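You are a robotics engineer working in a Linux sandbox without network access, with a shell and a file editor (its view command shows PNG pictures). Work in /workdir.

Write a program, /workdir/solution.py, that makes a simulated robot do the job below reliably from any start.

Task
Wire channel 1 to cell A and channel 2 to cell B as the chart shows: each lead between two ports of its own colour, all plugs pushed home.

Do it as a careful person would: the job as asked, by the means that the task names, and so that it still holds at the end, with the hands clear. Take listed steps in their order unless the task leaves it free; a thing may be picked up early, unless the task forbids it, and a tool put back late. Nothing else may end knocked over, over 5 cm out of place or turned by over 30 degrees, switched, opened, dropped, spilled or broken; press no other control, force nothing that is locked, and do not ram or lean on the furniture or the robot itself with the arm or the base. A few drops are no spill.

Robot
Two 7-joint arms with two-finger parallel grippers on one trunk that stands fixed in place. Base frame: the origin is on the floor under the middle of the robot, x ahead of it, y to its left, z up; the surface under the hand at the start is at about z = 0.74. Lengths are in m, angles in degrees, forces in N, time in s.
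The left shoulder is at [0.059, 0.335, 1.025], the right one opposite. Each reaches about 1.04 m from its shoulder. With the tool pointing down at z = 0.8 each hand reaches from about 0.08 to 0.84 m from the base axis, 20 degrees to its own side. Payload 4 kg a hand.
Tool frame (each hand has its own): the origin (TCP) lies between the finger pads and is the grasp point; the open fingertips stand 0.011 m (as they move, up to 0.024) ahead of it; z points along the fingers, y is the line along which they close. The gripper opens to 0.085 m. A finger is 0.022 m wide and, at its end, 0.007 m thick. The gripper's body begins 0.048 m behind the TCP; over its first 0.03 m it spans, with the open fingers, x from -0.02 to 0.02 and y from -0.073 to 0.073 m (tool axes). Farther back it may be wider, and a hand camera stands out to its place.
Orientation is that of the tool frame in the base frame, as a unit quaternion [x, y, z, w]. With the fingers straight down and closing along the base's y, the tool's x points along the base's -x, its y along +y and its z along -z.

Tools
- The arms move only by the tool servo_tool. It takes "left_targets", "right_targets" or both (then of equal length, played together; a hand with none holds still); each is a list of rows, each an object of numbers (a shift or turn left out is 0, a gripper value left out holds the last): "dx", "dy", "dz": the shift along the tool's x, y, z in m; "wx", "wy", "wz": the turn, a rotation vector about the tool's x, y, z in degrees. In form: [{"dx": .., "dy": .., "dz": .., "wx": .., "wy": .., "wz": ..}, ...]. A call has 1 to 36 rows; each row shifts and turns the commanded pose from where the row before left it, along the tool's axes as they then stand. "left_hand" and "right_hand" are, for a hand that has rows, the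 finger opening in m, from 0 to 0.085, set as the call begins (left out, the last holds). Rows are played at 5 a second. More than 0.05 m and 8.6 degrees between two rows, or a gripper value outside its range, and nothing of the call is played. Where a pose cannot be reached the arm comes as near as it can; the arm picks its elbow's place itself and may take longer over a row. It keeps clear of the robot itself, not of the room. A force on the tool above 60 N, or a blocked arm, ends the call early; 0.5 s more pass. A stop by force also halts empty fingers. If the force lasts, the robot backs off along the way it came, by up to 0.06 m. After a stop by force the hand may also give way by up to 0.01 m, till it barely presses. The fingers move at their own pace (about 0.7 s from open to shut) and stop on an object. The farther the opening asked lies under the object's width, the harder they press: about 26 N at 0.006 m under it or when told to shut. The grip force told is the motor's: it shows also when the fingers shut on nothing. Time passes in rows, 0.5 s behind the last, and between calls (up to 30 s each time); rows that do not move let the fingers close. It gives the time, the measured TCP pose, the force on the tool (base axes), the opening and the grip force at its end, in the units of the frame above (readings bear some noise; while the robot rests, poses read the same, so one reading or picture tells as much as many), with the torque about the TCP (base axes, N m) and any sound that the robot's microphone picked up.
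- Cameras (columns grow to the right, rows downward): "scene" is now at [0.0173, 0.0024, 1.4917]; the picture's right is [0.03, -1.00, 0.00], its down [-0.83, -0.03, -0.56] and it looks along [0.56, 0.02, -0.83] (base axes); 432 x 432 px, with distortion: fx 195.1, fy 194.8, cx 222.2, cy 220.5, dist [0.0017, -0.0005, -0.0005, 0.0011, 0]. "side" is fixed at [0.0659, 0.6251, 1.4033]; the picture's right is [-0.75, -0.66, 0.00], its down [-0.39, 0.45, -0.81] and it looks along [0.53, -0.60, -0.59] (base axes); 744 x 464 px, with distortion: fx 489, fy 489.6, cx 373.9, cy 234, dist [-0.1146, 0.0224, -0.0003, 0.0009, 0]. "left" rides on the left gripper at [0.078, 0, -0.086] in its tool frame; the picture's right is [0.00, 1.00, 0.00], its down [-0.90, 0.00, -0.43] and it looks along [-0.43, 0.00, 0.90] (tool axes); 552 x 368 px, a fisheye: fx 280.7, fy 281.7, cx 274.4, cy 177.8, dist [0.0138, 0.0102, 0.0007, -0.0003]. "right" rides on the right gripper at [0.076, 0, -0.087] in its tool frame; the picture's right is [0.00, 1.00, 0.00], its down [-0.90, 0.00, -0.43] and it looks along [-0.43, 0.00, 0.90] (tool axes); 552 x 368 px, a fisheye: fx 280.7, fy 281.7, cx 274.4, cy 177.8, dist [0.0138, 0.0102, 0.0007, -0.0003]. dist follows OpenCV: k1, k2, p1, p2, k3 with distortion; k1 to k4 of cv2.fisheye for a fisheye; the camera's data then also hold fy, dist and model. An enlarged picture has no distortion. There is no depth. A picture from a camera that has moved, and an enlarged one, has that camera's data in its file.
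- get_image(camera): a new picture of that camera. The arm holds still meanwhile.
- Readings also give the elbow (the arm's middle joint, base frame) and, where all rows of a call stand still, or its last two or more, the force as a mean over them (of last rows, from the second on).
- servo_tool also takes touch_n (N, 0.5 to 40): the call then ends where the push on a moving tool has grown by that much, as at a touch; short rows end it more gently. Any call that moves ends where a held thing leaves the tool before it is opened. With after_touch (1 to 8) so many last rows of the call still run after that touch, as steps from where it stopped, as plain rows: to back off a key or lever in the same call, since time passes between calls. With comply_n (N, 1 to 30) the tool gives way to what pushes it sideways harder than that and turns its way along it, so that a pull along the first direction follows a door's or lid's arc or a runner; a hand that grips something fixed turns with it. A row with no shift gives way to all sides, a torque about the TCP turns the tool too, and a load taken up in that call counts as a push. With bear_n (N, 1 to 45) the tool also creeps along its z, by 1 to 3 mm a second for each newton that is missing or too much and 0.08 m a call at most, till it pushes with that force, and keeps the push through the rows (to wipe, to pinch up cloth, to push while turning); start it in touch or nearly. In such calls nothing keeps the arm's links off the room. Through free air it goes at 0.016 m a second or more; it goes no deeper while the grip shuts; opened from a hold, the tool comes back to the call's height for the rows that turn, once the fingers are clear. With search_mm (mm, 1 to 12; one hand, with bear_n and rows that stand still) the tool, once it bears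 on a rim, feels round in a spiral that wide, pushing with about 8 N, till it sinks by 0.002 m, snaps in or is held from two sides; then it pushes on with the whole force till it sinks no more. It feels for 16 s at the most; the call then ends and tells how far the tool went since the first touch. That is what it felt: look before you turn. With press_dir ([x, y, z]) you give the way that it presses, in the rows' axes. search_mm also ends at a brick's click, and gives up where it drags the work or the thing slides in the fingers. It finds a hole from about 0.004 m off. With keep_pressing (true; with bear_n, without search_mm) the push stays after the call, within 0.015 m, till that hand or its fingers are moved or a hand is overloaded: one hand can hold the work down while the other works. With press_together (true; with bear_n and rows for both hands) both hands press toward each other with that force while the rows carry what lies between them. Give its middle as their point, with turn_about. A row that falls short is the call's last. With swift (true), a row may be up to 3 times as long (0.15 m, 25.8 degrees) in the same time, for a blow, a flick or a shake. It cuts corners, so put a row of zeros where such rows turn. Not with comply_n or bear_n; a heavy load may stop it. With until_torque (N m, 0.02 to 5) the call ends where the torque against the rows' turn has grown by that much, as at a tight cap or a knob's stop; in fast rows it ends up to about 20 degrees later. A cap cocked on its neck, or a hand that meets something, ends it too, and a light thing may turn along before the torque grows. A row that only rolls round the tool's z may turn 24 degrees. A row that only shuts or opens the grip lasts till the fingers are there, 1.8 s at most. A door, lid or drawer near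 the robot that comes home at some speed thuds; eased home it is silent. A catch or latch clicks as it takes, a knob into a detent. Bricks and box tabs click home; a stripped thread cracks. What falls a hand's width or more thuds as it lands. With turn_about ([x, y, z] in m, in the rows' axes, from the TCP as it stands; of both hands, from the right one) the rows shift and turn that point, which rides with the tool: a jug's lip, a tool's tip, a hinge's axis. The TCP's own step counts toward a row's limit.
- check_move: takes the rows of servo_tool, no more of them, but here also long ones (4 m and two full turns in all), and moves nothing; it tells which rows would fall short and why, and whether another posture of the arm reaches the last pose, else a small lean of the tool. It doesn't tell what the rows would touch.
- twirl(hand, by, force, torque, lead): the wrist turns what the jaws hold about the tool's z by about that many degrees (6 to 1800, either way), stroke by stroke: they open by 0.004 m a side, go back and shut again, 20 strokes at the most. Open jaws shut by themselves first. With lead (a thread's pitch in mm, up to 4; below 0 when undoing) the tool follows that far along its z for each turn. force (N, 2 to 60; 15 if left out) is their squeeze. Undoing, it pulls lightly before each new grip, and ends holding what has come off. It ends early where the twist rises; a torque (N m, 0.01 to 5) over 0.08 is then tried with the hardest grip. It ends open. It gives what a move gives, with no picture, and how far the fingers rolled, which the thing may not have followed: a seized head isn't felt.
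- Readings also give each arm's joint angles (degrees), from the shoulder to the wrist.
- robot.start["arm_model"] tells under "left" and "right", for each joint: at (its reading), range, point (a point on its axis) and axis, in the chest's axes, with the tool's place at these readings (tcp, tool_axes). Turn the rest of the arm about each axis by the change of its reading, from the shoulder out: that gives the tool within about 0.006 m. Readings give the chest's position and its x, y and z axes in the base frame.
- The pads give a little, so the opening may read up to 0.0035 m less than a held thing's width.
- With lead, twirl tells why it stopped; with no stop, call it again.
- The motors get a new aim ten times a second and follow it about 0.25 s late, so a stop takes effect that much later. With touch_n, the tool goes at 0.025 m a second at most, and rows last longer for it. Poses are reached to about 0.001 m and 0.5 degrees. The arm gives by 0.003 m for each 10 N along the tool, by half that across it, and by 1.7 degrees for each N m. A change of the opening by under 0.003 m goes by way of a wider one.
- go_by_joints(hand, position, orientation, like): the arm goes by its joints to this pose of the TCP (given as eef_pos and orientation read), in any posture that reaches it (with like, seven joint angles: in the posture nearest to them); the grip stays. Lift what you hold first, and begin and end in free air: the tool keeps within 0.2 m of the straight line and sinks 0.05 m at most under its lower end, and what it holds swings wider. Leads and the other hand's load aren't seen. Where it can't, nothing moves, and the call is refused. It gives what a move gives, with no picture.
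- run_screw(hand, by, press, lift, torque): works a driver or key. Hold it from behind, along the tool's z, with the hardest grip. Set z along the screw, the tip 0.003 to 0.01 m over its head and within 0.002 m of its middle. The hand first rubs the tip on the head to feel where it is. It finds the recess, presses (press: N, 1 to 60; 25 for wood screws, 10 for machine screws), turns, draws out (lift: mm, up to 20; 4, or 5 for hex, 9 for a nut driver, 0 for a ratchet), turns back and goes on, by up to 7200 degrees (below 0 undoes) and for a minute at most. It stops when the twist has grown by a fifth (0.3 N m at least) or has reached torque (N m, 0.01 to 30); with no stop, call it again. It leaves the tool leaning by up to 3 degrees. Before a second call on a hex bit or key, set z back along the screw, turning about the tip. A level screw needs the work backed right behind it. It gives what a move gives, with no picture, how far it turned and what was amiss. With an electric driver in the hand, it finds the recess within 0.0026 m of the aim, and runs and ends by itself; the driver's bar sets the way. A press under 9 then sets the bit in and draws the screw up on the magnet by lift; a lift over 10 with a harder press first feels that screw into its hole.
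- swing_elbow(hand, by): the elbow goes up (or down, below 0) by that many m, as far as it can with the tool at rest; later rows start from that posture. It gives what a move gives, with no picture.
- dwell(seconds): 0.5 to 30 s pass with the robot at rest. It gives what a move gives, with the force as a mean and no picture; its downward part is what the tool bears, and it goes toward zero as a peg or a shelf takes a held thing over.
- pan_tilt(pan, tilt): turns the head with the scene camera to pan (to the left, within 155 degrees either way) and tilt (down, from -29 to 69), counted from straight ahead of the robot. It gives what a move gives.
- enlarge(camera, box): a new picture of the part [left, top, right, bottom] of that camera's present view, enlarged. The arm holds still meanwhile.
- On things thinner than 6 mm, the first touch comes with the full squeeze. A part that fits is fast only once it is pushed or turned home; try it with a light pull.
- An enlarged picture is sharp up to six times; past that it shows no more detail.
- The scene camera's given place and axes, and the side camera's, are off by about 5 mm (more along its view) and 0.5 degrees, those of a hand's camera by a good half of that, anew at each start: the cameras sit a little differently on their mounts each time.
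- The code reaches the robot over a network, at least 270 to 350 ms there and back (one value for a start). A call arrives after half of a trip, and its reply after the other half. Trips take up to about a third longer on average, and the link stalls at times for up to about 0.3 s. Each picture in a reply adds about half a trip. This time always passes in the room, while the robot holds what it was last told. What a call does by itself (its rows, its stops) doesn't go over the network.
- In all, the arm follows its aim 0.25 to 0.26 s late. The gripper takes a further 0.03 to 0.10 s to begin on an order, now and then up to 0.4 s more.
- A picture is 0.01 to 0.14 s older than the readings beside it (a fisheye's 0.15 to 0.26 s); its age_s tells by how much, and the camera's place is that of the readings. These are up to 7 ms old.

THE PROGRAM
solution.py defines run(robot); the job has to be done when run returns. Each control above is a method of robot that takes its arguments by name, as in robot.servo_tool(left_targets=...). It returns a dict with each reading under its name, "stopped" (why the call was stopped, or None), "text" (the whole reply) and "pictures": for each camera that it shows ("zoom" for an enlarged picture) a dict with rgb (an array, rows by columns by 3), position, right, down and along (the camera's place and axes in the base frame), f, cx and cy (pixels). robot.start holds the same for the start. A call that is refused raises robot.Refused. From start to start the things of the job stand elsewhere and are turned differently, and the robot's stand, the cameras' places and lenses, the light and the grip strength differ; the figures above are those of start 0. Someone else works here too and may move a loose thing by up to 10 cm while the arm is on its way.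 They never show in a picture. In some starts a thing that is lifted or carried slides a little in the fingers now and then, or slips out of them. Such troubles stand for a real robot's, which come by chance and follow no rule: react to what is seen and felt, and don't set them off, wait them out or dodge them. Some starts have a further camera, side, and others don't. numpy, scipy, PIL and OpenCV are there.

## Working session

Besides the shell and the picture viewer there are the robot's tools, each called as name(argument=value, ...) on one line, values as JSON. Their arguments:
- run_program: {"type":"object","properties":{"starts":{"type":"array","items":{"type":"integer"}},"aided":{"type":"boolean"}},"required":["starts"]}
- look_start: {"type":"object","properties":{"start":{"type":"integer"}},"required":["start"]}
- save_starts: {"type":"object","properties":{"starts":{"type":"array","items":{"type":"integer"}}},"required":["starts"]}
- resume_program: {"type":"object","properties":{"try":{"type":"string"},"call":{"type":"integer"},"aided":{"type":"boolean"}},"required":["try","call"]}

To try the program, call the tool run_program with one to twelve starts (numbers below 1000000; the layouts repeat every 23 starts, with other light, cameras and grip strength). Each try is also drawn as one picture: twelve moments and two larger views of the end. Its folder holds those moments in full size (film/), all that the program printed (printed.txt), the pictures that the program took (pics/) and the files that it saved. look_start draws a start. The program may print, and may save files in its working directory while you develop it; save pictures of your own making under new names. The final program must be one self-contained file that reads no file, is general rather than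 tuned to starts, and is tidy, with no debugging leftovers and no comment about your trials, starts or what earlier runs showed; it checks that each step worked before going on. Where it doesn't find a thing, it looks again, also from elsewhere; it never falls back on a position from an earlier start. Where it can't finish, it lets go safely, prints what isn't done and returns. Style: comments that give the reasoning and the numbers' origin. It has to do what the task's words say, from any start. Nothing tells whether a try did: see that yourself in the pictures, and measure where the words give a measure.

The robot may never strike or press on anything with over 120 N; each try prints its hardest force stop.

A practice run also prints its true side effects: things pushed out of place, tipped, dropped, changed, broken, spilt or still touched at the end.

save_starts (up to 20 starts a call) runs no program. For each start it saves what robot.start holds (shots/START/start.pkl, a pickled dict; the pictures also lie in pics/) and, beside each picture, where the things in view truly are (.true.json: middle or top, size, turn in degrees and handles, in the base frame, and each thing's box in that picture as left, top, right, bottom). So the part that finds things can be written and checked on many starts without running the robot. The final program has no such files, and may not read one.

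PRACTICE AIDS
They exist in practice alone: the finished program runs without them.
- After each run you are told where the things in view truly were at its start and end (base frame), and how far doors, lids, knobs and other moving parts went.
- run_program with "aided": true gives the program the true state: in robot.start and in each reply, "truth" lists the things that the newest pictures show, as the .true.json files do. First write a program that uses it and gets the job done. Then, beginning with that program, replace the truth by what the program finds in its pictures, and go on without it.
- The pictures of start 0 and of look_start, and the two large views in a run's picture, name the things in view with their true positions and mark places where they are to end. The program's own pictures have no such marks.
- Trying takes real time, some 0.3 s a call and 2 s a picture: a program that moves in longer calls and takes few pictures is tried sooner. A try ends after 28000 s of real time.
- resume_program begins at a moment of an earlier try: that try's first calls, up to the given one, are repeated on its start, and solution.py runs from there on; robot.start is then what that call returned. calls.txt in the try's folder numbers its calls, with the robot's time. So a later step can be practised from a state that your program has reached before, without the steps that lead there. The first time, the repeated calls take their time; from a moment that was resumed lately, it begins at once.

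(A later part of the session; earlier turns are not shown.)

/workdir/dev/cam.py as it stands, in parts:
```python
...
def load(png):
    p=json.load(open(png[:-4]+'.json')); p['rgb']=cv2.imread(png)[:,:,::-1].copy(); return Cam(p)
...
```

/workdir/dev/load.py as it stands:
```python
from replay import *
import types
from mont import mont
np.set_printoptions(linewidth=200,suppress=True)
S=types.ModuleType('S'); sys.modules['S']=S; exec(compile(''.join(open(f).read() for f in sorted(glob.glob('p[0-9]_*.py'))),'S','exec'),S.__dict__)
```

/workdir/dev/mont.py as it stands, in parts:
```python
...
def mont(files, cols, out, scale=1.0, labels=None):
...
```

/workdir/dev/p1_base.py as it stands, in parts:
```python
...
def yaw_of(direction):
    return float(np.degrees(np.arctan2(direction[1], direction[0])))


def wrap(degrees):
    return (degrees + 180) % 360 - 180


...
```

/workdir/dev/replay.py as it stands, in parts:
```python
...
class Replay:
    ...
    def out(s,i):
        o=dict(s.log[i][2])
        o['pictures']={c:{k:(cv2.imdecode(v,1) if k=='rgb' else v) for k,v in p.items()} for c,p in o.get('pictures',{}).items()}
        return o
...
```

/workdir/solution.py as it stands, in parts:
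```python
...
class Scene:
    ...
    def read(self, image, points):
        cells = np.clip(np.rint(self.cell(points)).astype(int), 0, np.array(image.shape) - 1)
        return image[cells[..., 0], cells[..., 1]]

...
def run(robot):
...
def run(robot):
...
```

View /workdir/dev/m.png

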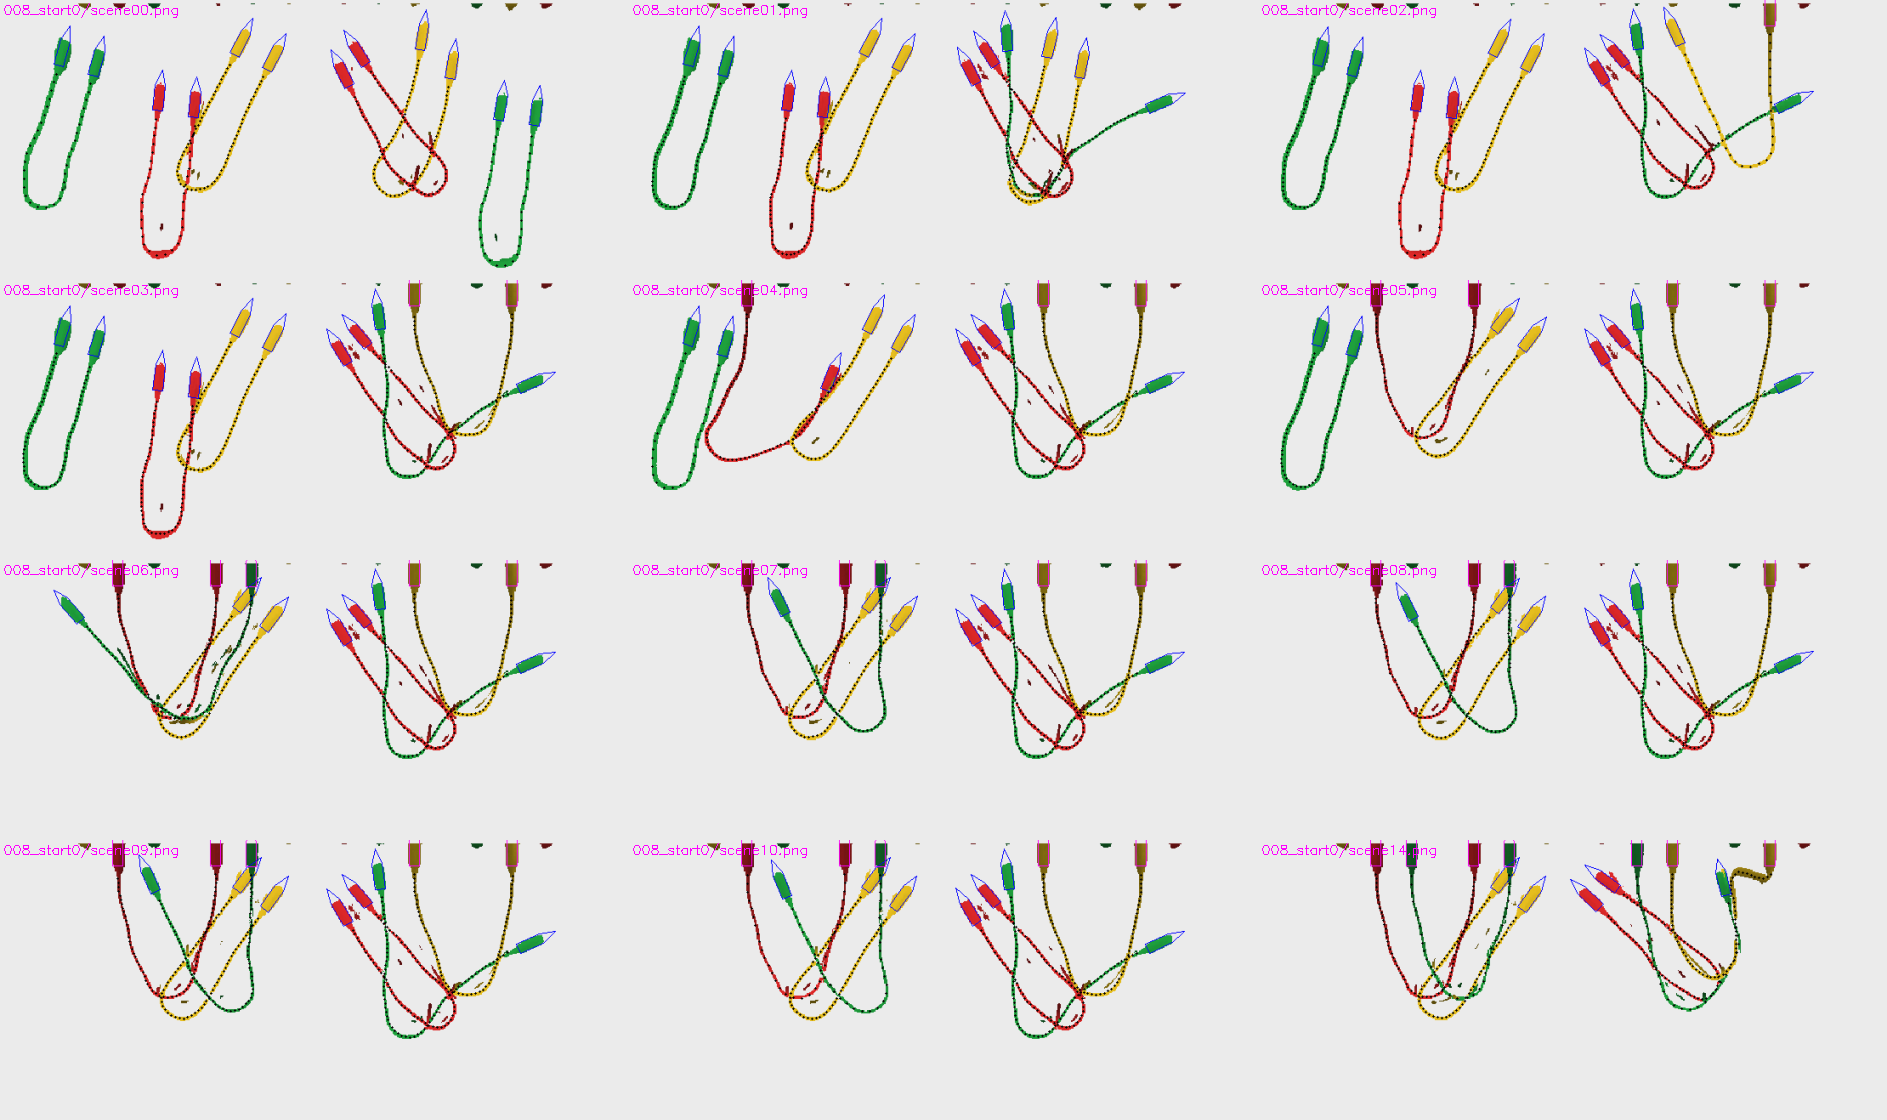

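```bash
cd /workdir/dev; cat mont.py; cat > t4.py <<'E'
from load import *
r=Replay('../runs/008_start0')
idx=[i for i,l in enumerate(r.log) if l[0]=='enlarge' and l[1]['box']==S.GRIP_BOX]
print(idx)
ims=[]
for i in [idx[k] for k in (0,3,4,5,7,8,10,11)]:
    p=r.out(i)['pictures']['zoom']; ims.append(cv2.cvtColor(p['rgb'],cv2.COLOR_RGB2BGR))
mont(ims,4,'m.png',0.8)
for i in (idx[0],idx[3],idx[8]):
    for j in range(i,i+5):
        if 'search_mm' in r.log[j][1]: print(r.log[j][2]['stopped'], [k for k in r.log[j][2]['text'].split('\n') if 'went' in k or 'heard' in k], r.log[j][2]['t']-r.log[j-1][2]['t'])
E
python3 t4.py; cat ../runs/008_start7/notes.txt | cut -c1-110 | head -70
```

```text
import cv2, numpy as np, sys
def mont(files, cols, out, scale=1.0, labels=None):
    ims=[cv2.imread(f) if isinstance(f,str) else f for f in files]
    ims=[cv2.resize(i,None,fx=scale,fy=scale,interpolation=cv2.INTER_AREA if scale<1 else cv2.INTER_CUBIC) for i in ims]
    h=max(i.shape[0] for i in ims); w=max(i.shape[1] for i in ims)
    rows=(len(ims)+cols-1)//cols
    M=np.zeros((rows*h,cols*w,3),np.uint8)
    for k,i in enumerate(ims):
        i=i.copy()
        l=labels[k] if labels else (files[k][-22:] if isinstance(files[k],str) else str(k))
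        cv2.putText(i,str(l),(3,14),0,0.45,(255,0,255),1)
        M[k//cols*h:k//cols*h+i.shape[0],k%cols*w:k%cols*w+i.shape[1]]=i
    cv2.imwrite(out,M)
if __name__=='__main__':
    mont(sys.argv[4:],int(sys.argv[2]),sys.argv[1],float(sys.argv[3]))
[38, 44, 51, 77, 105, 128, 153, 177, 202, 209, 216, 243, 250, 257, 282, 289, 296, 323, 330, 337, 365, 391, 414, 418, 422, 448, 455, 461, 488]
stopped in row 5 (right hand): it sank and bears again, or is held from two sides; the commanded pose is now the measured one ['the right tool went since the first touch: [0.0134, 0.0018, -0.0029]'] 9.200000000000003
S0 call 28 plugs 12 paired 12
green port of channel 2 from 0.104 -0.197 0.745 18 room 13.4 harm 3.9
  hover [ 2.1 -0.1 -0.8] -0.1 0.05
  grip short 0.1 width 0.012 [0.3 0.8 1.3]
  carried [ 0.1 -0.1 -0.4] 0.012 None
  held [ 6.  -0.2 -3.4] [ 0.1 -0.6  0.1] 0.25
  in [25.   0.1 -6. ] True [-1.2 -1.2 -0.9] 76.0
S1 call 53 plugs 12 paired 12
green port of cell B from 0.078 -0.232 0.745 -41 room 26.2 harm 3.8
  hover [ 2.3 -0.  -0.8] 0.2 0.05
  grip short 0.1 width 0.0119 [-0.2 -0.7  2.6]
  carried [0.5 0.4 0.1] 0.0119 None
  held [ 7.  -0.3 -3.8] [-0.4 -4.2 -0.1] 0.25
  in [21.   0.1 -5.9] False [-2.5  0.8 -1. ] 121.7
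  held [ 2.1  0.2 -2.1] [ 0.6 -1.  -0.2] 0.22
  in [22.  -0.4 -8.1] False [-2.9  0.6 -1.3] 138.8
  held [ 2.5  0.  -1.6] [ 0.1 -3.2 -0.1] 0.24
  in [23.  -0.5 -9.2] False [-1.7  0.4 -1.4] 160.4
  ! the plug did not go home
S2 call 89 plugs 12 paired 12
green port of cell B from 0.045 -0.194 0.746 -22 room 8.1 harm 3.8
  hover [ 2.6  0.2 -0.9] -0.3 0.05
  grip short -0.9 width 0.0122 [ 0.3  0.8 -0.1]
  carried [ 0.5  0.1 -0.3] 0.0122 None
  held [ 5.9 -0.3 -3.8] [ 1.1 -2.8 -0.1] 0.28
  in [24.8 -0.2 -6. ] True [-1.8 -0.9 -1.6] 207.5
S3 call 111 plugs 12 paired 12
green port of channel 1 from 0.044 0.221 0.746 35 room 11.0 harm 2.0
  hover [ 2.5 -0.6 -0.8] 0.4 0.04
  grip short 0.8 width 0.0121 [ 0.2  0.3 -0.1]
  carried [-0.1  0.3 -0.1] 0.0121 None
  held [ 4.1 -0.2 -1.7] [-0.3 -0.4  1. ] 0.11
  in [23.1  0.6 -4.1] True [-1.7 -1.   0.6] 254.2
S4 call 134 plugs 11 paired 10
green port of cell A from 0.068 0.254 0.746 47 room 12.2 harm 1.0
  hover [ 1.6 -0.6 -0.8] 0.1 0.05
  grip short 1.2 width 0.012 [ 0.1 -0.3  0.4]
  carried [-0.6 -0.6 -0.5] 0.012 None
  held [ 5.4 -0.3 -3.3] [-0.1 -1.2  0.9] 0.12
  in [23.4  0.4 -4.9] True [-1.5 -0.3 -0.5] 301.8
S5 call 159 plugs 11 paired 10
yellow port of cell B from 0.096 -0.151 0.746 17 room 4.3 harm 0.0
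  hover [ 1.3  0.2 -0.4] 0.2 0.04
  grip short 0.2 width 0.0119 [-0.2 -0.2 -0.8]
  carried [ 0.4 -0.6 -0.3] 0.0119 None
  held [ 1.2  0.  -0.2] [ 1.6 -0.7  0. ] 0.1
  in [19.4  0.2 -2. ] True [-2.4  0.4  0.1] 345.8
S6 call 181 plugs 11 paired 10
yellow port of channel 2 from 0.082 -0.091 0.745 36 room -10.7 harm 0.0
  hover [ 1.2  0.  -0.7] -0.2 0.09
  grip short 0.7 width 0.0122 [ 1.4 -1.   2.7]
  carried [-0.8 -0.7 -0.5] 0.0122 None
  held [0.9 0.3 1. ] [-0.4  4.5  0.7] 0.14
  in [17.6  1.  -4.2] False [-1.6 -0.2  0.2] 395.5
  held [-2.4 -0.1  1.2] [ 0.2  1.2 -0.5] 0.2
  in [15.2  0.5 -3.4] False [-0.1 -0.5 -0.1] 406.3
  held [ 0.9 -0.5 -0.5] [ 0.1  0.4 -0.5] 0.18
  in [15.8 -0.  -4.3] False [-1.1  0.3 -0.3] 420.1
  ! the plug did not go home
S7 call 216 plugs 12 paired 12
yellow port of channel 2 from 0.05 -0.114 0.766 4 room -11.5 harm 0.0
  hover [2.8 0.2 0.3] 0.3 0.09
  grip short 0.7 width 0.0125 [ 0.2  0.  -0.2]
  carried [ 0.3 -0.2  0.2] 0.0125 None
  held [-1.8 -0.2  2.5] [-1.1 -0.4 -0.2] 0.24
  in [14.9  0.5 -3.2] False [-0.9  0.4 -0.4] 466.8
  held [-0.1 -0.5 -0.1] [-0.7 -0.5 -0.6] 0.24
  in [14.9 -0.4 -3.5] False [-2.9 -1.   1. ] 476.9
  held [ 1.   0.1 -0.8] [-0.2 -0.2 -0.2] 0.24
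  in [15.9 -0.4 -4.3] False [-1.5 -0.1 -0.3] 490.9
```

View /workdir/dev/m.png

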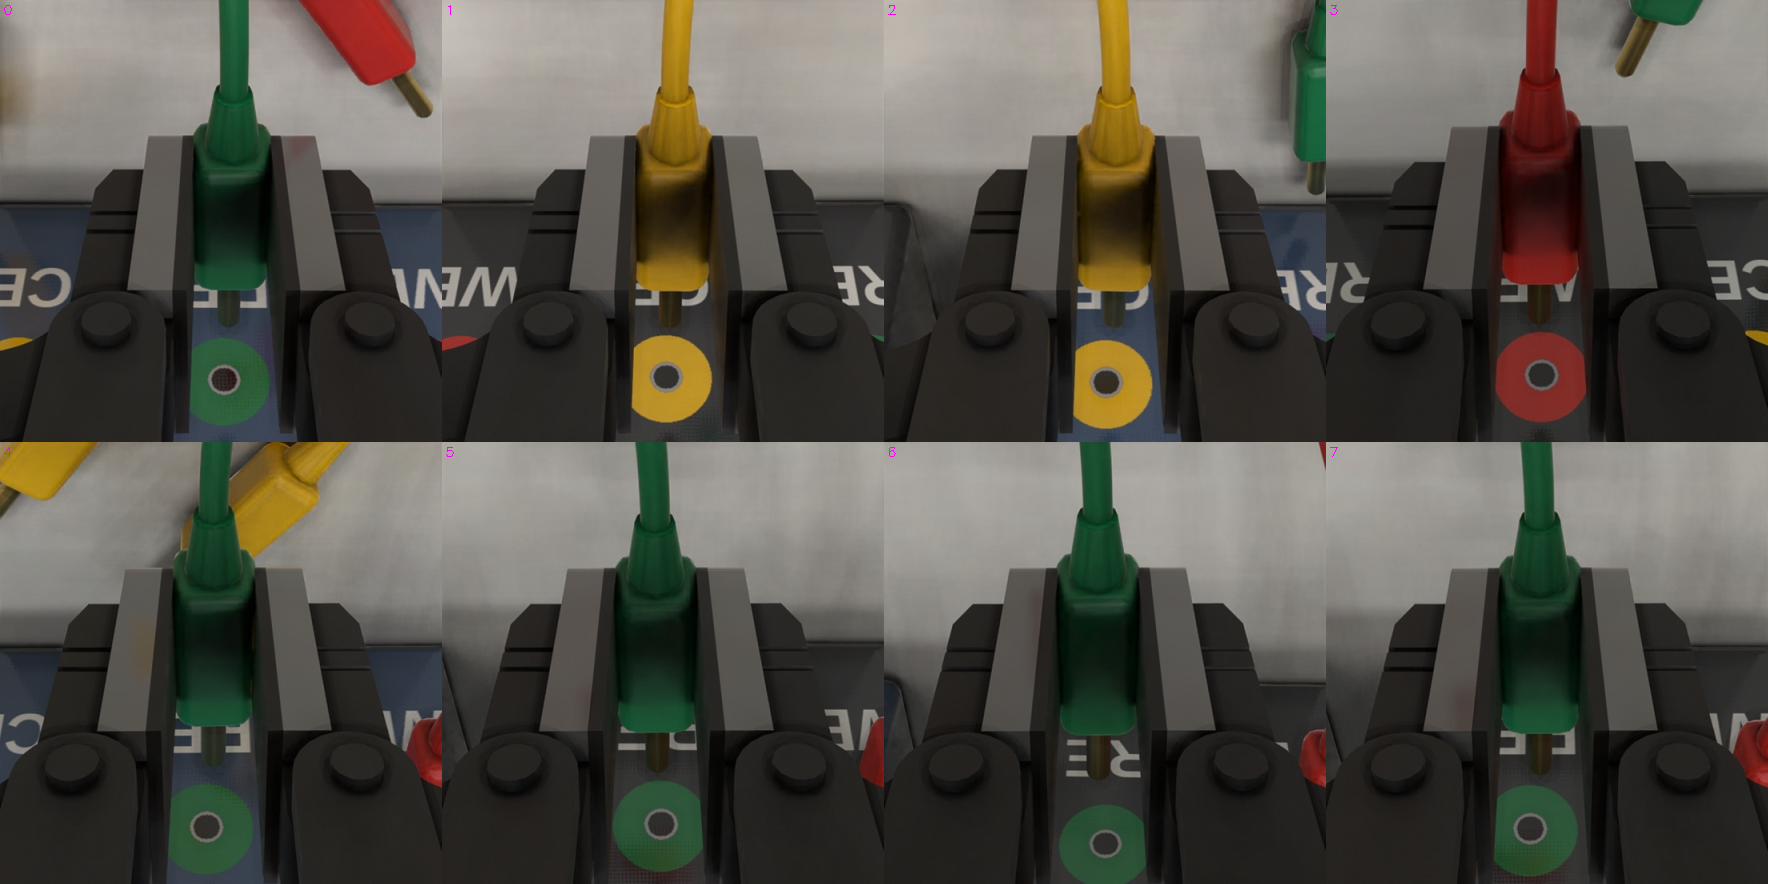

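```bash
cd /workdir/runs; ls -la --time-style=full-iso 008_start0 008_start7 | awk '{print $7,$9}' | egrep 'scene0[0-3]|scene14|log|film.png|solution'; cd ../dev; cat > t5.py <<'E'
from load import *
for d in ('008_start0','008_start7'):
    r=Replay('../runs/'+d)
    T=[r.start['t']]; 
    import collections
    acc=collections.Counter(); n=collections.Counter()
    last=0;cpu=0
    for i,l in enumerate(r.log):
        t=l[2].get('t')
        k=l[0]+('/search' if 'search_mm' in l[1] else '/touch' if 'touch_n' in l[1] else '')
        n[k]+=1
        if t is not None: acc[k]+=t-last; last=t
    print(d,n,{k:round(v) for k,v in acc.items()},'cpu',r.log[-1][3]-r.log[0][3], [k for k in r.log[5][2] if k!='text'][:30], {k:list(l[2].get('pictures',{})) for l in r.log for k in [l[0]]})
    for i,l in enumerate(r.log):
        if 'search_mm' in l[1]:
            tx=l[2]['text'].split('\n')
            print(i,(l[2]['stopped'] or '')[26:70],[k.split(':')[-1] for k in tx if 'went' in k or 'heard' in k], round(l[2]['t']-r.log[i-1][2]['t'],1))
E
python3 t5.py | cut -c1-600 | head -50; sed -n 28,56p ../runs/008_start0/calls.txt | cut -c1-150
```

```text
00:00:00.000000000 film.png
16:52:07.887420261 log.pkl
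16:27:44.151344870 scene00.png
16:30:40.754249646 scene01.png
16:32:10.423437222 scene02.png
16:33:15.983665174 scene03.png
16:51:22.896211719 scene14.png
16:26:37.644380057 solution.py
00:00:00.000000000 film.png
16:52:34.495421632 log.pkl
16:27:43.907344857 scene00.png
16:29:01.571697418 scene01.png
16:31:39.363356984 scene02.png
16:32:45.026250509 scene03.png
16:51:10.198972006 scene14.png
16:26:38.704391894 solution.py
008_start0 Counter({'servo_tool': 307, 'enlarge': 144, 'servo_tool/search': 29, 'servo_tool/touch': 15}) {'servo_tool': 757, 'servo_tool/touch': 29, 'servo_tool/search': 346} cpu 119.669965107 ['stopped', 't', 'left_eef_pos', 'left_orientation', 'left_wrist_force', 'left_mean force', 'left_ft_torque', 'left_gripper_width', 'left_gripper_force', 'left_joint angles', 'left_elbow', 'right_eef_pos', 'right_orientation', 'right_wrist_force', 'right_mean force', 'right_ft_torque', 'right_gripper_width', 'right_gripper_force', 'right_joint angles', 'right_elbow', "left joints allow a turn about the t
42 nd): it sank and bears again, or is held fro [' [0.0134, 0.0018, -0.0029]'] 9.2
49 nd): it sank and bears again, or is held fro [' [0.0134, 0.0016, -0.0049]'] 15.6
54  [' [0.0002, 0.0063, 0.0016]'] 18.5
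82 nd): it sank and bears again, or is held fro [' [0.0075, 0.0001, 0.0008]', ' snap'] 5.8
107 nd): it sank and bears again, or is held fro [' [0.0139, 0.0001, 0.0048]', ' snap'] 5.6
132 d): it sank and bears again, or is held from [' [0.0083, -0.0003, 0.0016]', ' snap'] 5.9
156 d): it sank and bears again, or is held from [' [0.0116, 0.0, 0.0017]', ' snap'] 4.4
182 d): it sank and bears again, or is held from [' [0.0184, 0.0017, -0.003]', ' snap'] 8.5
207 d): it sank and bears again, or is held from [' [0.013, 0.0012, -0.0042]'] 8.3
214 d): it sank and bears again, or is held from [' [0.013, 0.0008, -0.0057]'] 15.8
221  [' [0.0123, 0.0022, -0.006]'] 18.4
248 d): it sank and bears again, or is held from [' [0.014, 0.0005, -0.0027]'] 8.2
255 d): it sank and bears again, or is held from [' [0.0117, 0.001, -0.0047]'] 8.5
260 d): it sank and bears again, or is held from [' [0.0118, 0.0018, -0.0058]'] 18.3
287 d): it sank and bears again, or is held from [' [0.0131, 0.0007, -0.0041]'] 9.0
294 d): it sank and bears again, or is held from [' [0.0129, 0.0014, -0.005]'] 14.4
301  [' [0.0122, 0.0017, -0.006]'] 18.5
328 d): it sank and bears again, or is held from [' [0.0138, 0.0008, -0.0025]'] 8.2
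335 d): it sank and bears again, or is held from [' [0.0123, 0.0025, -0.0037]'] 8.4
341 d): it sank and bears again, or is held from [' [0.0127, 0.0002, -0.0044]'] 8.4
370 d): it sank and bears again, or is held from [' [0.0178, 0.0012, -0.0025]', ' snap'] 8.6
394 nd): it sank and bears again, or is held fro [' [0.0182, 0.002, -0.0048]', ' snap'] 9.9
416 nd): it sank and bears again, or is held fro [' [0.0125, -0.0002, -0.0039]'] 8.6
420  [' [0.0004, 0.0069, 0.0021]'] 18.4
425  [' [0.0002, -0.0007, 0.0062]'] 18.6
453  [' [0.0004, -0.0001, 0.0005]'] 18.7
459  [' [0.0006, -0.0009, 0.0063]'] 18.6
464 nd): it sank and bears again, or is held fro [' [0.0059, -0.0006, 0.0097]'] 16.9
492 nd): it sank and bears again, or is held fro [' [0.0203, 0.0019, -0.004]', ' snap'] 9.3
008_start7 Counter({'servo_tool': 294, 'enlarge': 150, 'servo_tool/search': 35, 'servo_tool/touch': 15}) {'servo_tool': 756, 'servo_tool/touch': 28, 'servo_tool/search': 243} cpu 113.97739408700001 ['stopped', 't', 'left_eef_pos', 'left_orientation', 'left_wrist_force', 'left_mean force', 'left_ft_torque', 'left_gripper_width', 'left_gripper_force', 'left_joint angles', 'left_elbow', 'right_eef_pos', 'right_orientation', 'right_wrist_force', 'right_mean force', 'right_ft_torque', 'right_gripper_width', 'right_gripper_force', 'right_joint angles', 'right_elbow', "left joints allow a turn about 
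41 nd): it sank and bears again, or is held fro [' [0.0175, 0.0006, -0.0034]', ' snap'] 7.9
63 nd): it sank and bears again, or is held fro [' [0.0131, 0.0005, -0.0028]'] 8.1
70 nd): it sank and bears again, or is held fro [' [0.0121, 0.0009, -0.0044]'] 9.1
76 nd): it sank and bears again, or is held fro [' [0.0116, 0.0011, -0.0053]'] 14.7
99 nd): it sank and bears again, or is held fro [' [0.0177, -0.0004, -0.0037]', ' snap'] 8.5
122 d): it sank and bears again, or is held from [' [0.0178, 0.0014, -0.0005]', ' snap'] 8.7
147 d): it sank and bears again, or is held from [' [0.0176, -0.0001, -0.001]', ' snap'] 4.7
169 nd): it sank and bears again, or is held fro [' [0.0077, 0.0006, 0.0017]', ' snap'] 5.7
191 nd): it sank and bears again, or is held fro [' [0.016, 0.0006, -0.0001]'] 8.5
196 nd): it sank and bears again, or is held fro [' [0.0162, 0.001, 0.0022]'] 5.3
203 nd): it sank and bears again, or is held fro [' [0.0157, -0.0004, 0.0018]'] 5.7
226 nd): it sank and bears again, or is held fro [' [0.0165, 0.0013, 0.003]'] 4.9
231 nd): it sank and bears again, or is held fro [' [0.0163, 0.0001, 0.003]'] 4.5
237 nd): it sank and bears again, or is held fro [' [0.0167, -0.0001, 0.0019]'] 7.0
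265 nd): it sank and bears again, or is held fro [' [0.0171, -0.0005, 0.0012]'] 9.1
271 nd): it sank and bears again, or is held fro [' [0.0171, -0.0005, 0.0011]'] 9.7
277 nd): it sank and bears again, or is held fro [' [0.0167, 0.0, 0.0003]'] 6.9
300 nd): it sank and bears again, or is held fro [' [0.0163, 0.0004, 0.002]'] 5.0
306 nd): it sank and bears again, or is held fro [' [0.0166, 0.0005, 0.0031]'] 4.7
28 40.1 s enlarge
29 49.6 s servo_tool
30 51.5 s servo_tool
31 51.8 s enlarge
32 53.4 s servo_tool
33 54.9 s servo_tool
34 56.1 s servo_tool
35 57.3 s servo_tool
36 59.6 s servo_tool
37 61.5 s servo_tool
38 66.1 s servo_tool
39 66.4 s enlarge
40 68.2 s servo_tool
41 69.4 s servo_tool
42 70.6 s servo_tool
43 79.8 s servo_tool
44 82.0 s servo_tool
45 82.4 s enlarge
46 84.0 s servo_tool
47 85.3 s servo_tool
48 86.5 s servo_tool
49 87.7 s servo_tool
50 103.3 s servo_tool
51 105.6 s servo_tool
52 105.9 s enlarge
53 107.5 s servo_tool
54 108.7 s servo_tool
55 127.2 s servo_tool
56 129.4 s servo_tool
```

```bash
cd /workdir/dev; cat > t6.py <<'E'
# cache (view, guess, port, truth) of every in-hand / hover picture by replaying the recorded solution
from replay import *
import types,os
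def module(d):
    S=types.ModuleType('S'); sys.modules['S']=S
    src=open(d+'/solution.py').read().split('\n_plain_run = run')[0]
    exec(compile(src,'S','exec'),S.__dict__); S.print=lambda *a:None; return S
d=sys.argv[1]; S=module(d); r=Replay(d); out=[]
fp=S.fit_plug
def spy(views,guess,give,*a,**k):
    res=fp(views,guess,give,*a,**k)
    if len(views)==1: out.append((r.i-1,guess.colour,guess.place,guess.axes,rig.mount[r.log[r.i-1][1]['camera']].copy(),views[0].white))
    return res
S.fit_plug=spy
R=S.Rig
def mk(robot):
    global rig; rig=R(robot); return rig
S.Rig=mk
F=S.find_ports
def fps(rig):
    global row,ports; row,ports=F(rig); return row,ports
S.find_ports=fps
try: S.run(r)
except End as e: print('end',e)
pickle.dump((out,(row.middle,row.yaw),[(p.name,p.place) for p in ports],rig.mount,rig.white),open(d+'/fits.pkl','wb'))
print(rig.mount)
E
export OMP_NUM_THREADS=1 OPENBLAS_NUM_THREADS=1; (time python3 t6.py ../runs/008_start0) 2>&1 & (python3 t6.py ../runs/008_start7); wait; python3 - <<'E'
from replay import *
r=Replay('../runs/008_start0'); print([t for t in r.log[38][2]['truth'] if 'plug' in t['name']][:2])
print(r.log[42][2]['text'])
E
```

```text
{'left': array([ 0.00137433,  0.00540772,  0.0030094 , -0.00034387, -0.00087887,
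        0.00314638]), 'right': array([-0.00029768,  0.00298282, -0.00374248,  0.00391067, -0.00496233,
       -0.00294692])}

real	2m11.715s
user	2m8.937s
sys	0m0.931s
{'left': array([-0.00367782,  0.00041617, -0.00313805, -0.00161598,  0.00759916,
       -0.00320828]), 'right': array([ 0.00017819, -0.00018844,  0.00220937,  0.00197455,  0.00509582,
       -0.00597098])}
[{'name': 'red banana plug', 'centre': [0.538, 0.015, 0.746], 'size': [0.012, 0.012, 0.057], 'yaw': -64.0, 'tilt': 90, 'foot_top_z': [0.74, 0.752]}, {'name': 'red banana plug', 'centre': [0.561, -0.005, 0.746], 'size': [0.012, 0.012, 0.057], 'yaw': -57.0, 'tilt': 90, 'foot_top_z': [0.74, 0.752]}]
t: 79.8
left_eef_pos: [0.4421, 0.466, 1.0249]
left_orientation: [-0.001, 1.0, -0.001, -0.001]
left_wrist_force: [-0.2, -0.4, 0.6]
left_mean force: [-0.02, 0.08, -0.04]
left_ft_torque: [0.03, 0.07, -0.03]
left_gripper_width: 0.0851
left_gripper_force: 0.0
left_joint angles: [-67.0, 34.9, -78.7, 91.7, 34.3, 82.3, 165.3]
left_elbow: [0.1394, 0.553, 1.3751]
right_eef_pos: [0.5933, -0.0302, 0.8091]
right_orientation: [-0.003, 0.995, 0.002, 0.096]
right_wrist_force: [-2.0, -0.2, -1.5]
right_mean force: [-7.54, -0.52, 0.86]
right_ft_torque: [0.0, -0.05, -0.03]
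right_gripper_width: 0.0121
right_gripper_force: 26.5
right_joint angles: [61.5, 60.1, 59.9, 81.3, 125.3, -58.3, 5.6]
right_elbow: [0.2429, -0.0116, 1.2277]
right joints allow a turn about the tool's z of: [190.0, -200.0]
the right tool went since the first touch: [0.0134, 0.0018, -0.0029]
chest position: [0.0001, 0.0, 1.0249]
chest axes: [[1.0, 0.0, 0.0], [0.0, 1.0, 0.0], [0.0, 0.0, 1.0]]
head pan, tilt: [1.9, 55.7]
stopped in row 5 (right hand): it sank and bears again, or is held from two sides; the commanded pose is now the measured one
```

```bash
cd /workdir/dev; cat > t7.py <<'E'
from load import *
from scipy.spatial.transform import Rotation as Ro
for d in ('008_start0','008_start7'):
    r=Replay('../runs/'+d)
    last=None
    for i,l in enumerate(r.log):
        o=l[2]
        if 't' not in o: continue
        j=np.array([o['left_joint angles'],o['right_joint angles']])
        if last is None or (np.abs(j-last).max()>45 and i<130) or i%100==99:
            print(i,o['t'],j[0].round().astype(int),np.round(o['left_elbow'],2),j[1].round().astype(int),np.round(o['right_elbow'],2),np.round(o['right_eef_pos'],2)); last=j
    print()
print([ (j['range']) for j in r.start['arm_model']['right']['joints']] if 'joints' in r.start['arm_model']['right'] else r.start['arm_model']['right'])
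E
python3 t7.py | cut -c1-400
```

```text
0 1.9 [ -3  11 -35 104  26  48 135] [0.13 0.34 1.44] [-12  12 -46 104  29  49 132] [ 0.14 -0.35  1.44] [ 0.5  -0.17  1.04]
7 11.8 [ 61  33  47 134  16 -17 135] [0.18 0.13 1.38] [-42  17 -46  95  13  73 175] [ 0.14 -0.41  1.43] [ 0.44 -0.38  1.03]
9 14.8 [ 56  32  37 103   2  35 123] [0.19 0.14 1.38] [-43  17 -46  95  12  73 176] [ 0.14 -0.42  1.43] [ 0.44 -0.38  1.03]
11 19.8 [-66  24 -66  94  23  77 176] [0.12 0.49 1.41] [  4  37 -38  84  31  61 133] [ 0.31 -0.32  1.36] [ 0.56 -0.11  0.94]
13 22.7 [-68  29 -75  94  29  79 168] [0.13 0.52 1.39] [ 27  36 -20  92  45  54  84] [ 0.28 -0.23  1.36] [ 0.56 -0.08  0.91]
15 25.8 [-70  34 -82  94  34  82 164] [0.13 0.55 1.38] [ 35  30  -5 124 110  28  39] [ 0.24 -0.21  1.39] [ 0.54 -0.11  0.87]
17 29.1 [-70  34 -82  94  34  82 164] [0.12 0.55 1.38] [ 44  28  37 110 131 -31  55] [ 0.21 -0.19  1.4 ] [ 0.56 -0.14  0.91]
19 32.4 [-57  36 -82  95  29  70 152] [0.18 0.54 1.37] [ 76  47  77  71 146 -89  -8] [ 0.14 -0.03  1.31] [ 0.49 -0.04  1.02]
25 39.0 [ -1  36 -61  81  42  88 120] [0.3  0.34 1.37] [ 57  26  76  98 141 -75  26] [ 0.17 -0.17  1.4 ] [ 0.49 -0.23  1.02]
28 49.6 [-67  35 -79  92  34  82 166] [0.14 0.55 1.37] [ 80  40  78 118 130 -45  14] [ 0.12 -0.06  1.34] [ 0.46 -0.17  0.89]
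58 135.4 [-57  35 -81  96  28  69 153] [0.18 0.53 1.37] [ 76  44  72  72 151 -87 -10] [ 0.14 -0.04  1.32] [ 0.48 -0.04  1.02]
64 142.0 [ -1  35 -60  81  41  87 120] [0.3  0.34 1.37] [ 55  24  70  98 144 -73  23] [ 0.17 -0.19  1.41] [ 0.49 -0.23  1.02]
67 152.5 [-69  36 -82  91  35  84 165] [0.13 0.56 1.37] [ 76  44  71 104 134 -50   0] [ 0.14 -0.04  1.32] [ 0.51 -0.11  0.9 ]
88 189.0 [-14  50 -61  59  37  99 144] [0.37 0.41 1.3 ] [  42   49   59   55  140 -103    3] [ 0.31 -0.12  1.3 ] [ 0.57 -0.14  1.  ]
94 204.3 [-67  35 -80  92  34  83 165] [0.14 0.55 1.37] [ 61  40  55  99 132 -48  37] [ 0.2  -0.09  1.34] [ 0.55 -0.09  0.89]
99 211.4 [-67  35 -80  92  34  83 165] [0.14 0.55 1.37] [ 54  50  44 100 120 -36  46] [ 0.26 -0.07  1.29] [ 0.57 -0.08  0.78]
110 235.7 [-57  36 -81  96  29  69 152] [0.18 0.54 1.37] [ 75  45  73  71 150 -88 -11] [ 0.14 -0.04  1.32] [ 0.49 -0.04  1.02]
116 242.1 [ -1  35 -60  82  42  87 120] [0.3  0.34 1.38] [ 56  23  71  98 144 -72  22] [ 0.16 -0.19  1.41] [ 0.49 -0.23  1.02]
119 250.1 [-30  33 -63 119  57  41 118] [0.25 0.45 1.38] [ 48  22  76  99 159 -77  31] [ 0.17 -0.22  1.41] [ 0.44 -0.37  1.03]
199 403.4 [-13  47 -32 108  68  39  72] [0.36 0.41 1.31] [ 47  22  75  98 158 -77  32] [ 0.18 -0.22  1.41] [ 0.44 -0.37  1.03]
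299 649.9 [-21  50 -52 100  54  48 125] [0.35 0.45 1.3 ] [ 47  22  75  98 158 -77  32] [ 0.18 -0.22  1.41] [ 0.44 -0.38  1.03]

0 1.9 [  2  10 -29 104  23  48 137] [0.12 0.33 1.44] [ -5  11 -38 104  26  49 135] [ 0.14 -0.34  1.44] [ 0.5  -0.17  1.04]
7 11.6 [ 43  37  34 116  30 -10 126] [0.25 0.16 1.36] [-26  29 -34  76  16  80 173] [ 0.24 -0.43  1.4 ] [ 0.54 -0.38  1.03]
9 14.5 [ 35  40  18  82  11  44 122] [0.29 0.18 1.35] [-26  28 -34  77  16  79 173] [ 0.23 -0.43  1.4 ] [ 0.54 -0.38  1.03]
11 18.5 [-42  34 -49  73  26  83 175] [0.23 0.49 1.37] [  9  48 -28  59  27  70 144] [ 0.37 -0.29  1.31] [ 0.67 -0.11  0.94]
15 24.7 [-44  36 -54  73  28  84 174] [0.23 0.5  1.37] [ 57  42  41 109  71  -5  74] [ 0.22 -0.09  1.34] [ 0.64 -0.11  0.88]
17 28.2 [-44  36 -53  73  28  84 174] [0.23 0.5  1.37] [-15  48 -53  87  52  43 155] [ 0.36 -0.42  1.31] [ 0.66 -0.14  0.91]
19 31.3 [-36  37 -57  76  22  73 162] [0.26 0.49 1.36] [ 21  48 -41  47  42  96 132] [ 0.35 -0.22  1.31] [ 0.59 -0.04  1.02]
22 34.9 [  4  62 -41  17  35 113 164] [0.43 0.31 1.23] [ 18  67 -40   3  38 118 159] [ 0.43 -0.22  1.2 ] [ 0.66 -0.12  1.  ]
25 38.8 [  9  41 -41  60  38  90 136] [0.34 0.29 1.34] [-26  37 -56  76  24  72 152] [ 0.28 -0.45  1.36] [ 0.59 -0.23  1.02]
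28 49.0 [-44  36 -53  73  28  84 174] [0.23 0.5  1.37] [-12  40 -47  97  45  44 144] [ 0.32 -0.39  1.35] [ 0.59 -0.16  0.89]
43 80.3 [-44  36 -53  73  28  84 174] [0.23 0.5  1.37] [ 16  53 -37  49  40  75 134] [ 0.38 -0.24  1.28] [ 0.68 -0.03  0.96]
47 85.3 [  5  63 -41  15  35 115 165] [0.43 0.3  1.22] [ 17  66 -36   5  33 117 159] [ 0.43 -0.22  1.2 ] [ 0.66 -0.12  1.  ]
50 89.1 [  9  41 -41  61  38  89 136] [0.33 0.29 1.34] [-24  36 -52  76  21  71 154] [ 0.28 -0.43  1.37] [ 0.59 -0.23  1.03]
53 98.4 [-44  36 -54  73  28  85 174] [0.23 0.51 1.37] [ 10  43 -25  79  37  60  93] [ 0.34 -0.29  1.33] [ 0.62 -0.17  0.89]
76 160.4 [-44  36 -53  73  28  85 174] [0.23 0.51 1.37] [  5  62 -36  57  40  67 142] [ 0.43 -0.31  1.22] [ 0.7  -0.14  0.81]
83 171.7 [  4  62 -42  17  34 113 163] [0.43 0.31 1.22] [ 17  66 -36   6  34 117 159] [ 0.43 -0.22  1.2 ] [ 0.66 -0.12  1.  ]
86 175.4 [  9  41 -41  61  38  90 136] [0.33 0.29 1.35] [-24  36 -53  76  21  71 154] [ 0.28 -0.44  1.37] [ 0.59 -0.23  1.02]
89 184.8 [-44  36 -54  72  29  84 174] [0.23 0.51 1.37] [  7  46 -31  73  38  61 113] [ 0.36 -0.3   1.32] [ 0.65 -0.14  0.9 ]
99 207.5 [-44  36 -54  73  29  84 173] [0.23 0.51 1.37] [  3  59 -35  66  43  56 136] [ 0.42 -0.32  1.25] [ 0.7  -0.14  0.81]
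105 216.6 [  4  63 -41  16  35 114 164] [0.43 0.31 1.22] [ 17  66 -36   4  33 118 160] [ 0.43 -0.22  1.19] [ 0.66 -0.12  1.  ]
108 220.4 [  9  41 -41  61  38  89 136] [0.33 0.29 1.35] [-24  35 -52  76  21  71 154] [ 0.27 -0.43  1.37] [ 0.59 -0.23  1.02]
112 231.0 [  4  45 -23  92  55  45  85] [0.35 0.31 1.32] [-34  33 -50  76  24  82 166] [ 0.24 -0.46  1.38] [ 0.54 -0.38  1.03]
125 261.1 [-37  38 -59  76  24  74 161] [0.26 0.49 1.36] [ 22  48 -38  46  40  96 133] [ 0.35 -0.22  1.31] [ 0.59 -0.04  1.02]
128 264.3 [  4  63 -43  16  36 114 164] [0.43 0.31 1.22] [ 17  66 -38   6  35 117 159] [ 0.43 -0.23  1.2 ] [ 0.66 -0.12  1.  ]
199 410.6 [-45  36 -55  74  30  84 172] [0.23 0.51 1.37] [ 15  52 -24  84  54  36 112] [ 0.38 -0.25  1.29] [ 0.67 -0.07  0.8 ]
299 618.8 [-44  36 -54  73  29  84 173] [0.23 0.51 1.37] [ 12  55 -29  76  48  45 121] [ 0.39 -0.26  1.27] [ 0.67 -0.07  0.81]
399 832.3 [-43  36 -53  72  28  85 174] [0.23 0.51 1.37] [ 61  49  43 107  78 -10  64] [ 0.22 -0.05  1.3 ] [ 0.63 -0.07  0.82]

{'at': [-0.47, 31.37, -38.11, 73.67, 19.0, 81.15, 143.65], 'range': [[-175.0, 175.0], [-126.0, 126.0], [-175.0, 175.0], [2.0, 145.0], [-175.0, 175.0], [-117.0, 117.0], [-175.0, 175.0]], 'point': [[0.06, -0.33, -0.1284], [0.06, -0.3354, 0.0], [0.1694, -0.3427, 0.1796], [0.2756, -0.3385, 0.3613], [0.4382, -0.2114, 0.3315], [0.5224, -0.1492, 0.3153], [0.5224, -0.149, 0.1478]], 'axis': [[0.0, 0.0, 1.0
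```

```bash
cd /workdir/dev; cat > t8.py <<'E'
from load import *
from scipy.spatial.transform import Rotation as Ro
for d in ('008_start0','008_start7'):
    r=Replay('../runs/'+d); out,row,ports,mount,white=pickle.load(open('../runs/'+d+'/fits.pkl','rb'))
    prevbox=None
    for i,c,place,axes,m,w in out:
        box=r.log[i][1]['box']
        first=prevbox!=box; prevbox=box
        if not first: continue
        T=[t for t in r.log[i][2]['truth'] if 'plug' in t['name'] and c in t['name']]
        if not T: continue
        t=min(T,key=lambda t:np.linalg.norm(t['centre']-place))
        if np.linalg.norm(t['centre']-place)>0.02: continue
        print(i,'hover' if box==S.HOVER_BOX else '  held',c,r.log[i][1]['camera'],(axes.T@(t['centre']-place)*1000-[4.5,0,0]).round(1),round(S.wrap(t['yaw']+90-S.yaw_of(axes[:,0])),1),t.get('tilt'),round(np.degrees(np.arcsin(axes[2,0])),1))
E
python3 t8.py | grep held
```

```text
38   held green right [-1.6  0.8  1.5] -0.1 91 -0.1
77   held yellow right [-1.3  0.2  0.4] -0.7 91 -0.1
105   held yellow right [-2.3  0.3  1.7] 0.9 91 0.2
128   held red left [-1.3 -0.   1.5] -0.7 92 -0.0
153   held red left [ 0.9 -0.2  1.8] 0.6 88 -0.0
177   held green left [-2.4 -0.4  2. ] -0.0 92 -0.0
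202   held green left [-2.8 -0.3  1.4] 0.1 92 -0.2
243   held green left [-2.5 -0.   1.1] -0.2 92 0.2
282   held green left [-1.4 -0.6  1.3] 0.1 92 0.1
323   held green left [-2.4  0.3  1.3] 0.3 93 0.2
365   held green left [-0.7  0.   0. ] 0.2 92 0.1
391   held green right [-1.2  0.4  0.4] 0.2 91 -0.4
414   held green right [-1.  -0.2  1.5] -0.7 92 0.1
448   held green right [-5.9 -0.1 -5. ] 0.1 62 0.2
488   held green right [ 2.   0.5 -1.2] 0.1 109 0.0
36   held green right [-3.4 -0.   1.4] -0.0 91 -0.0
61   held green right [-3.3 -0.1  2.3] 0.1 92 -0.3
97   held green right [-3.8 -0.1  1.4] -0.0 92 -0.2
119   held green left [-4.2  0.2  0.9] -0.1 92 -0.1
142   held green left [-3.   0.4  0.5] 0.5 92 -0.4
167   held yellow right [-2.1 -0.4  1. ] -0.4 93 0.0
189   held yellow right [-2.8 -0.4  1.9] -0.1 91 0.1
224   held yellow right [-3.1  0.   2. ] -1.3 99 -0.3
260   held yellow right [-3.1 -0.5  2.3] -0.2 101 0.0
298   held yellow right [-3.2 -0.6  1.5] -0.2 96 0.1
331   held yellow right [-3.7  0.1  3.1] -0.2 97 0.0
370   held yellow right [-4.3  0.2  2.5] -0.4 102 0.1
404   held yellow right [-4.1 -0.3  1.6] 0.1 100 0.3
438   held yellow right [-2.9  0.3  1.7] -0.1 93 -0.2
473   held yellow right [-2.9  0.6  2.3] -0.1 99 -0.0
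```

```bash
cd /workdir/dev; cat > t4.py <<'E'
from load import *
ims=[]
for d,idx in (('008_start0',(440,448,461,479,488)),('008_start7',(183,189,203))):
    r=Replay('../runs/'+d)
    for i in idx:
        while r.log[i][0]!='enlarge': i+=1
        p=r.out(i)['pictures']['zoom']; ims.append(cv2.cvtColor(p['rgb'],cv2.COLOR_RGB2BGR))
mont(ims,4,'m.png',0.8)
E
python3 t4.py; python3 mont.py m2.png 3 0.85 ../runs/008_start7/scene0[0134567].png ../runs/008_start7/scene14.png ../runs/008_start0/scene13.png
```

```text
(no output)
```

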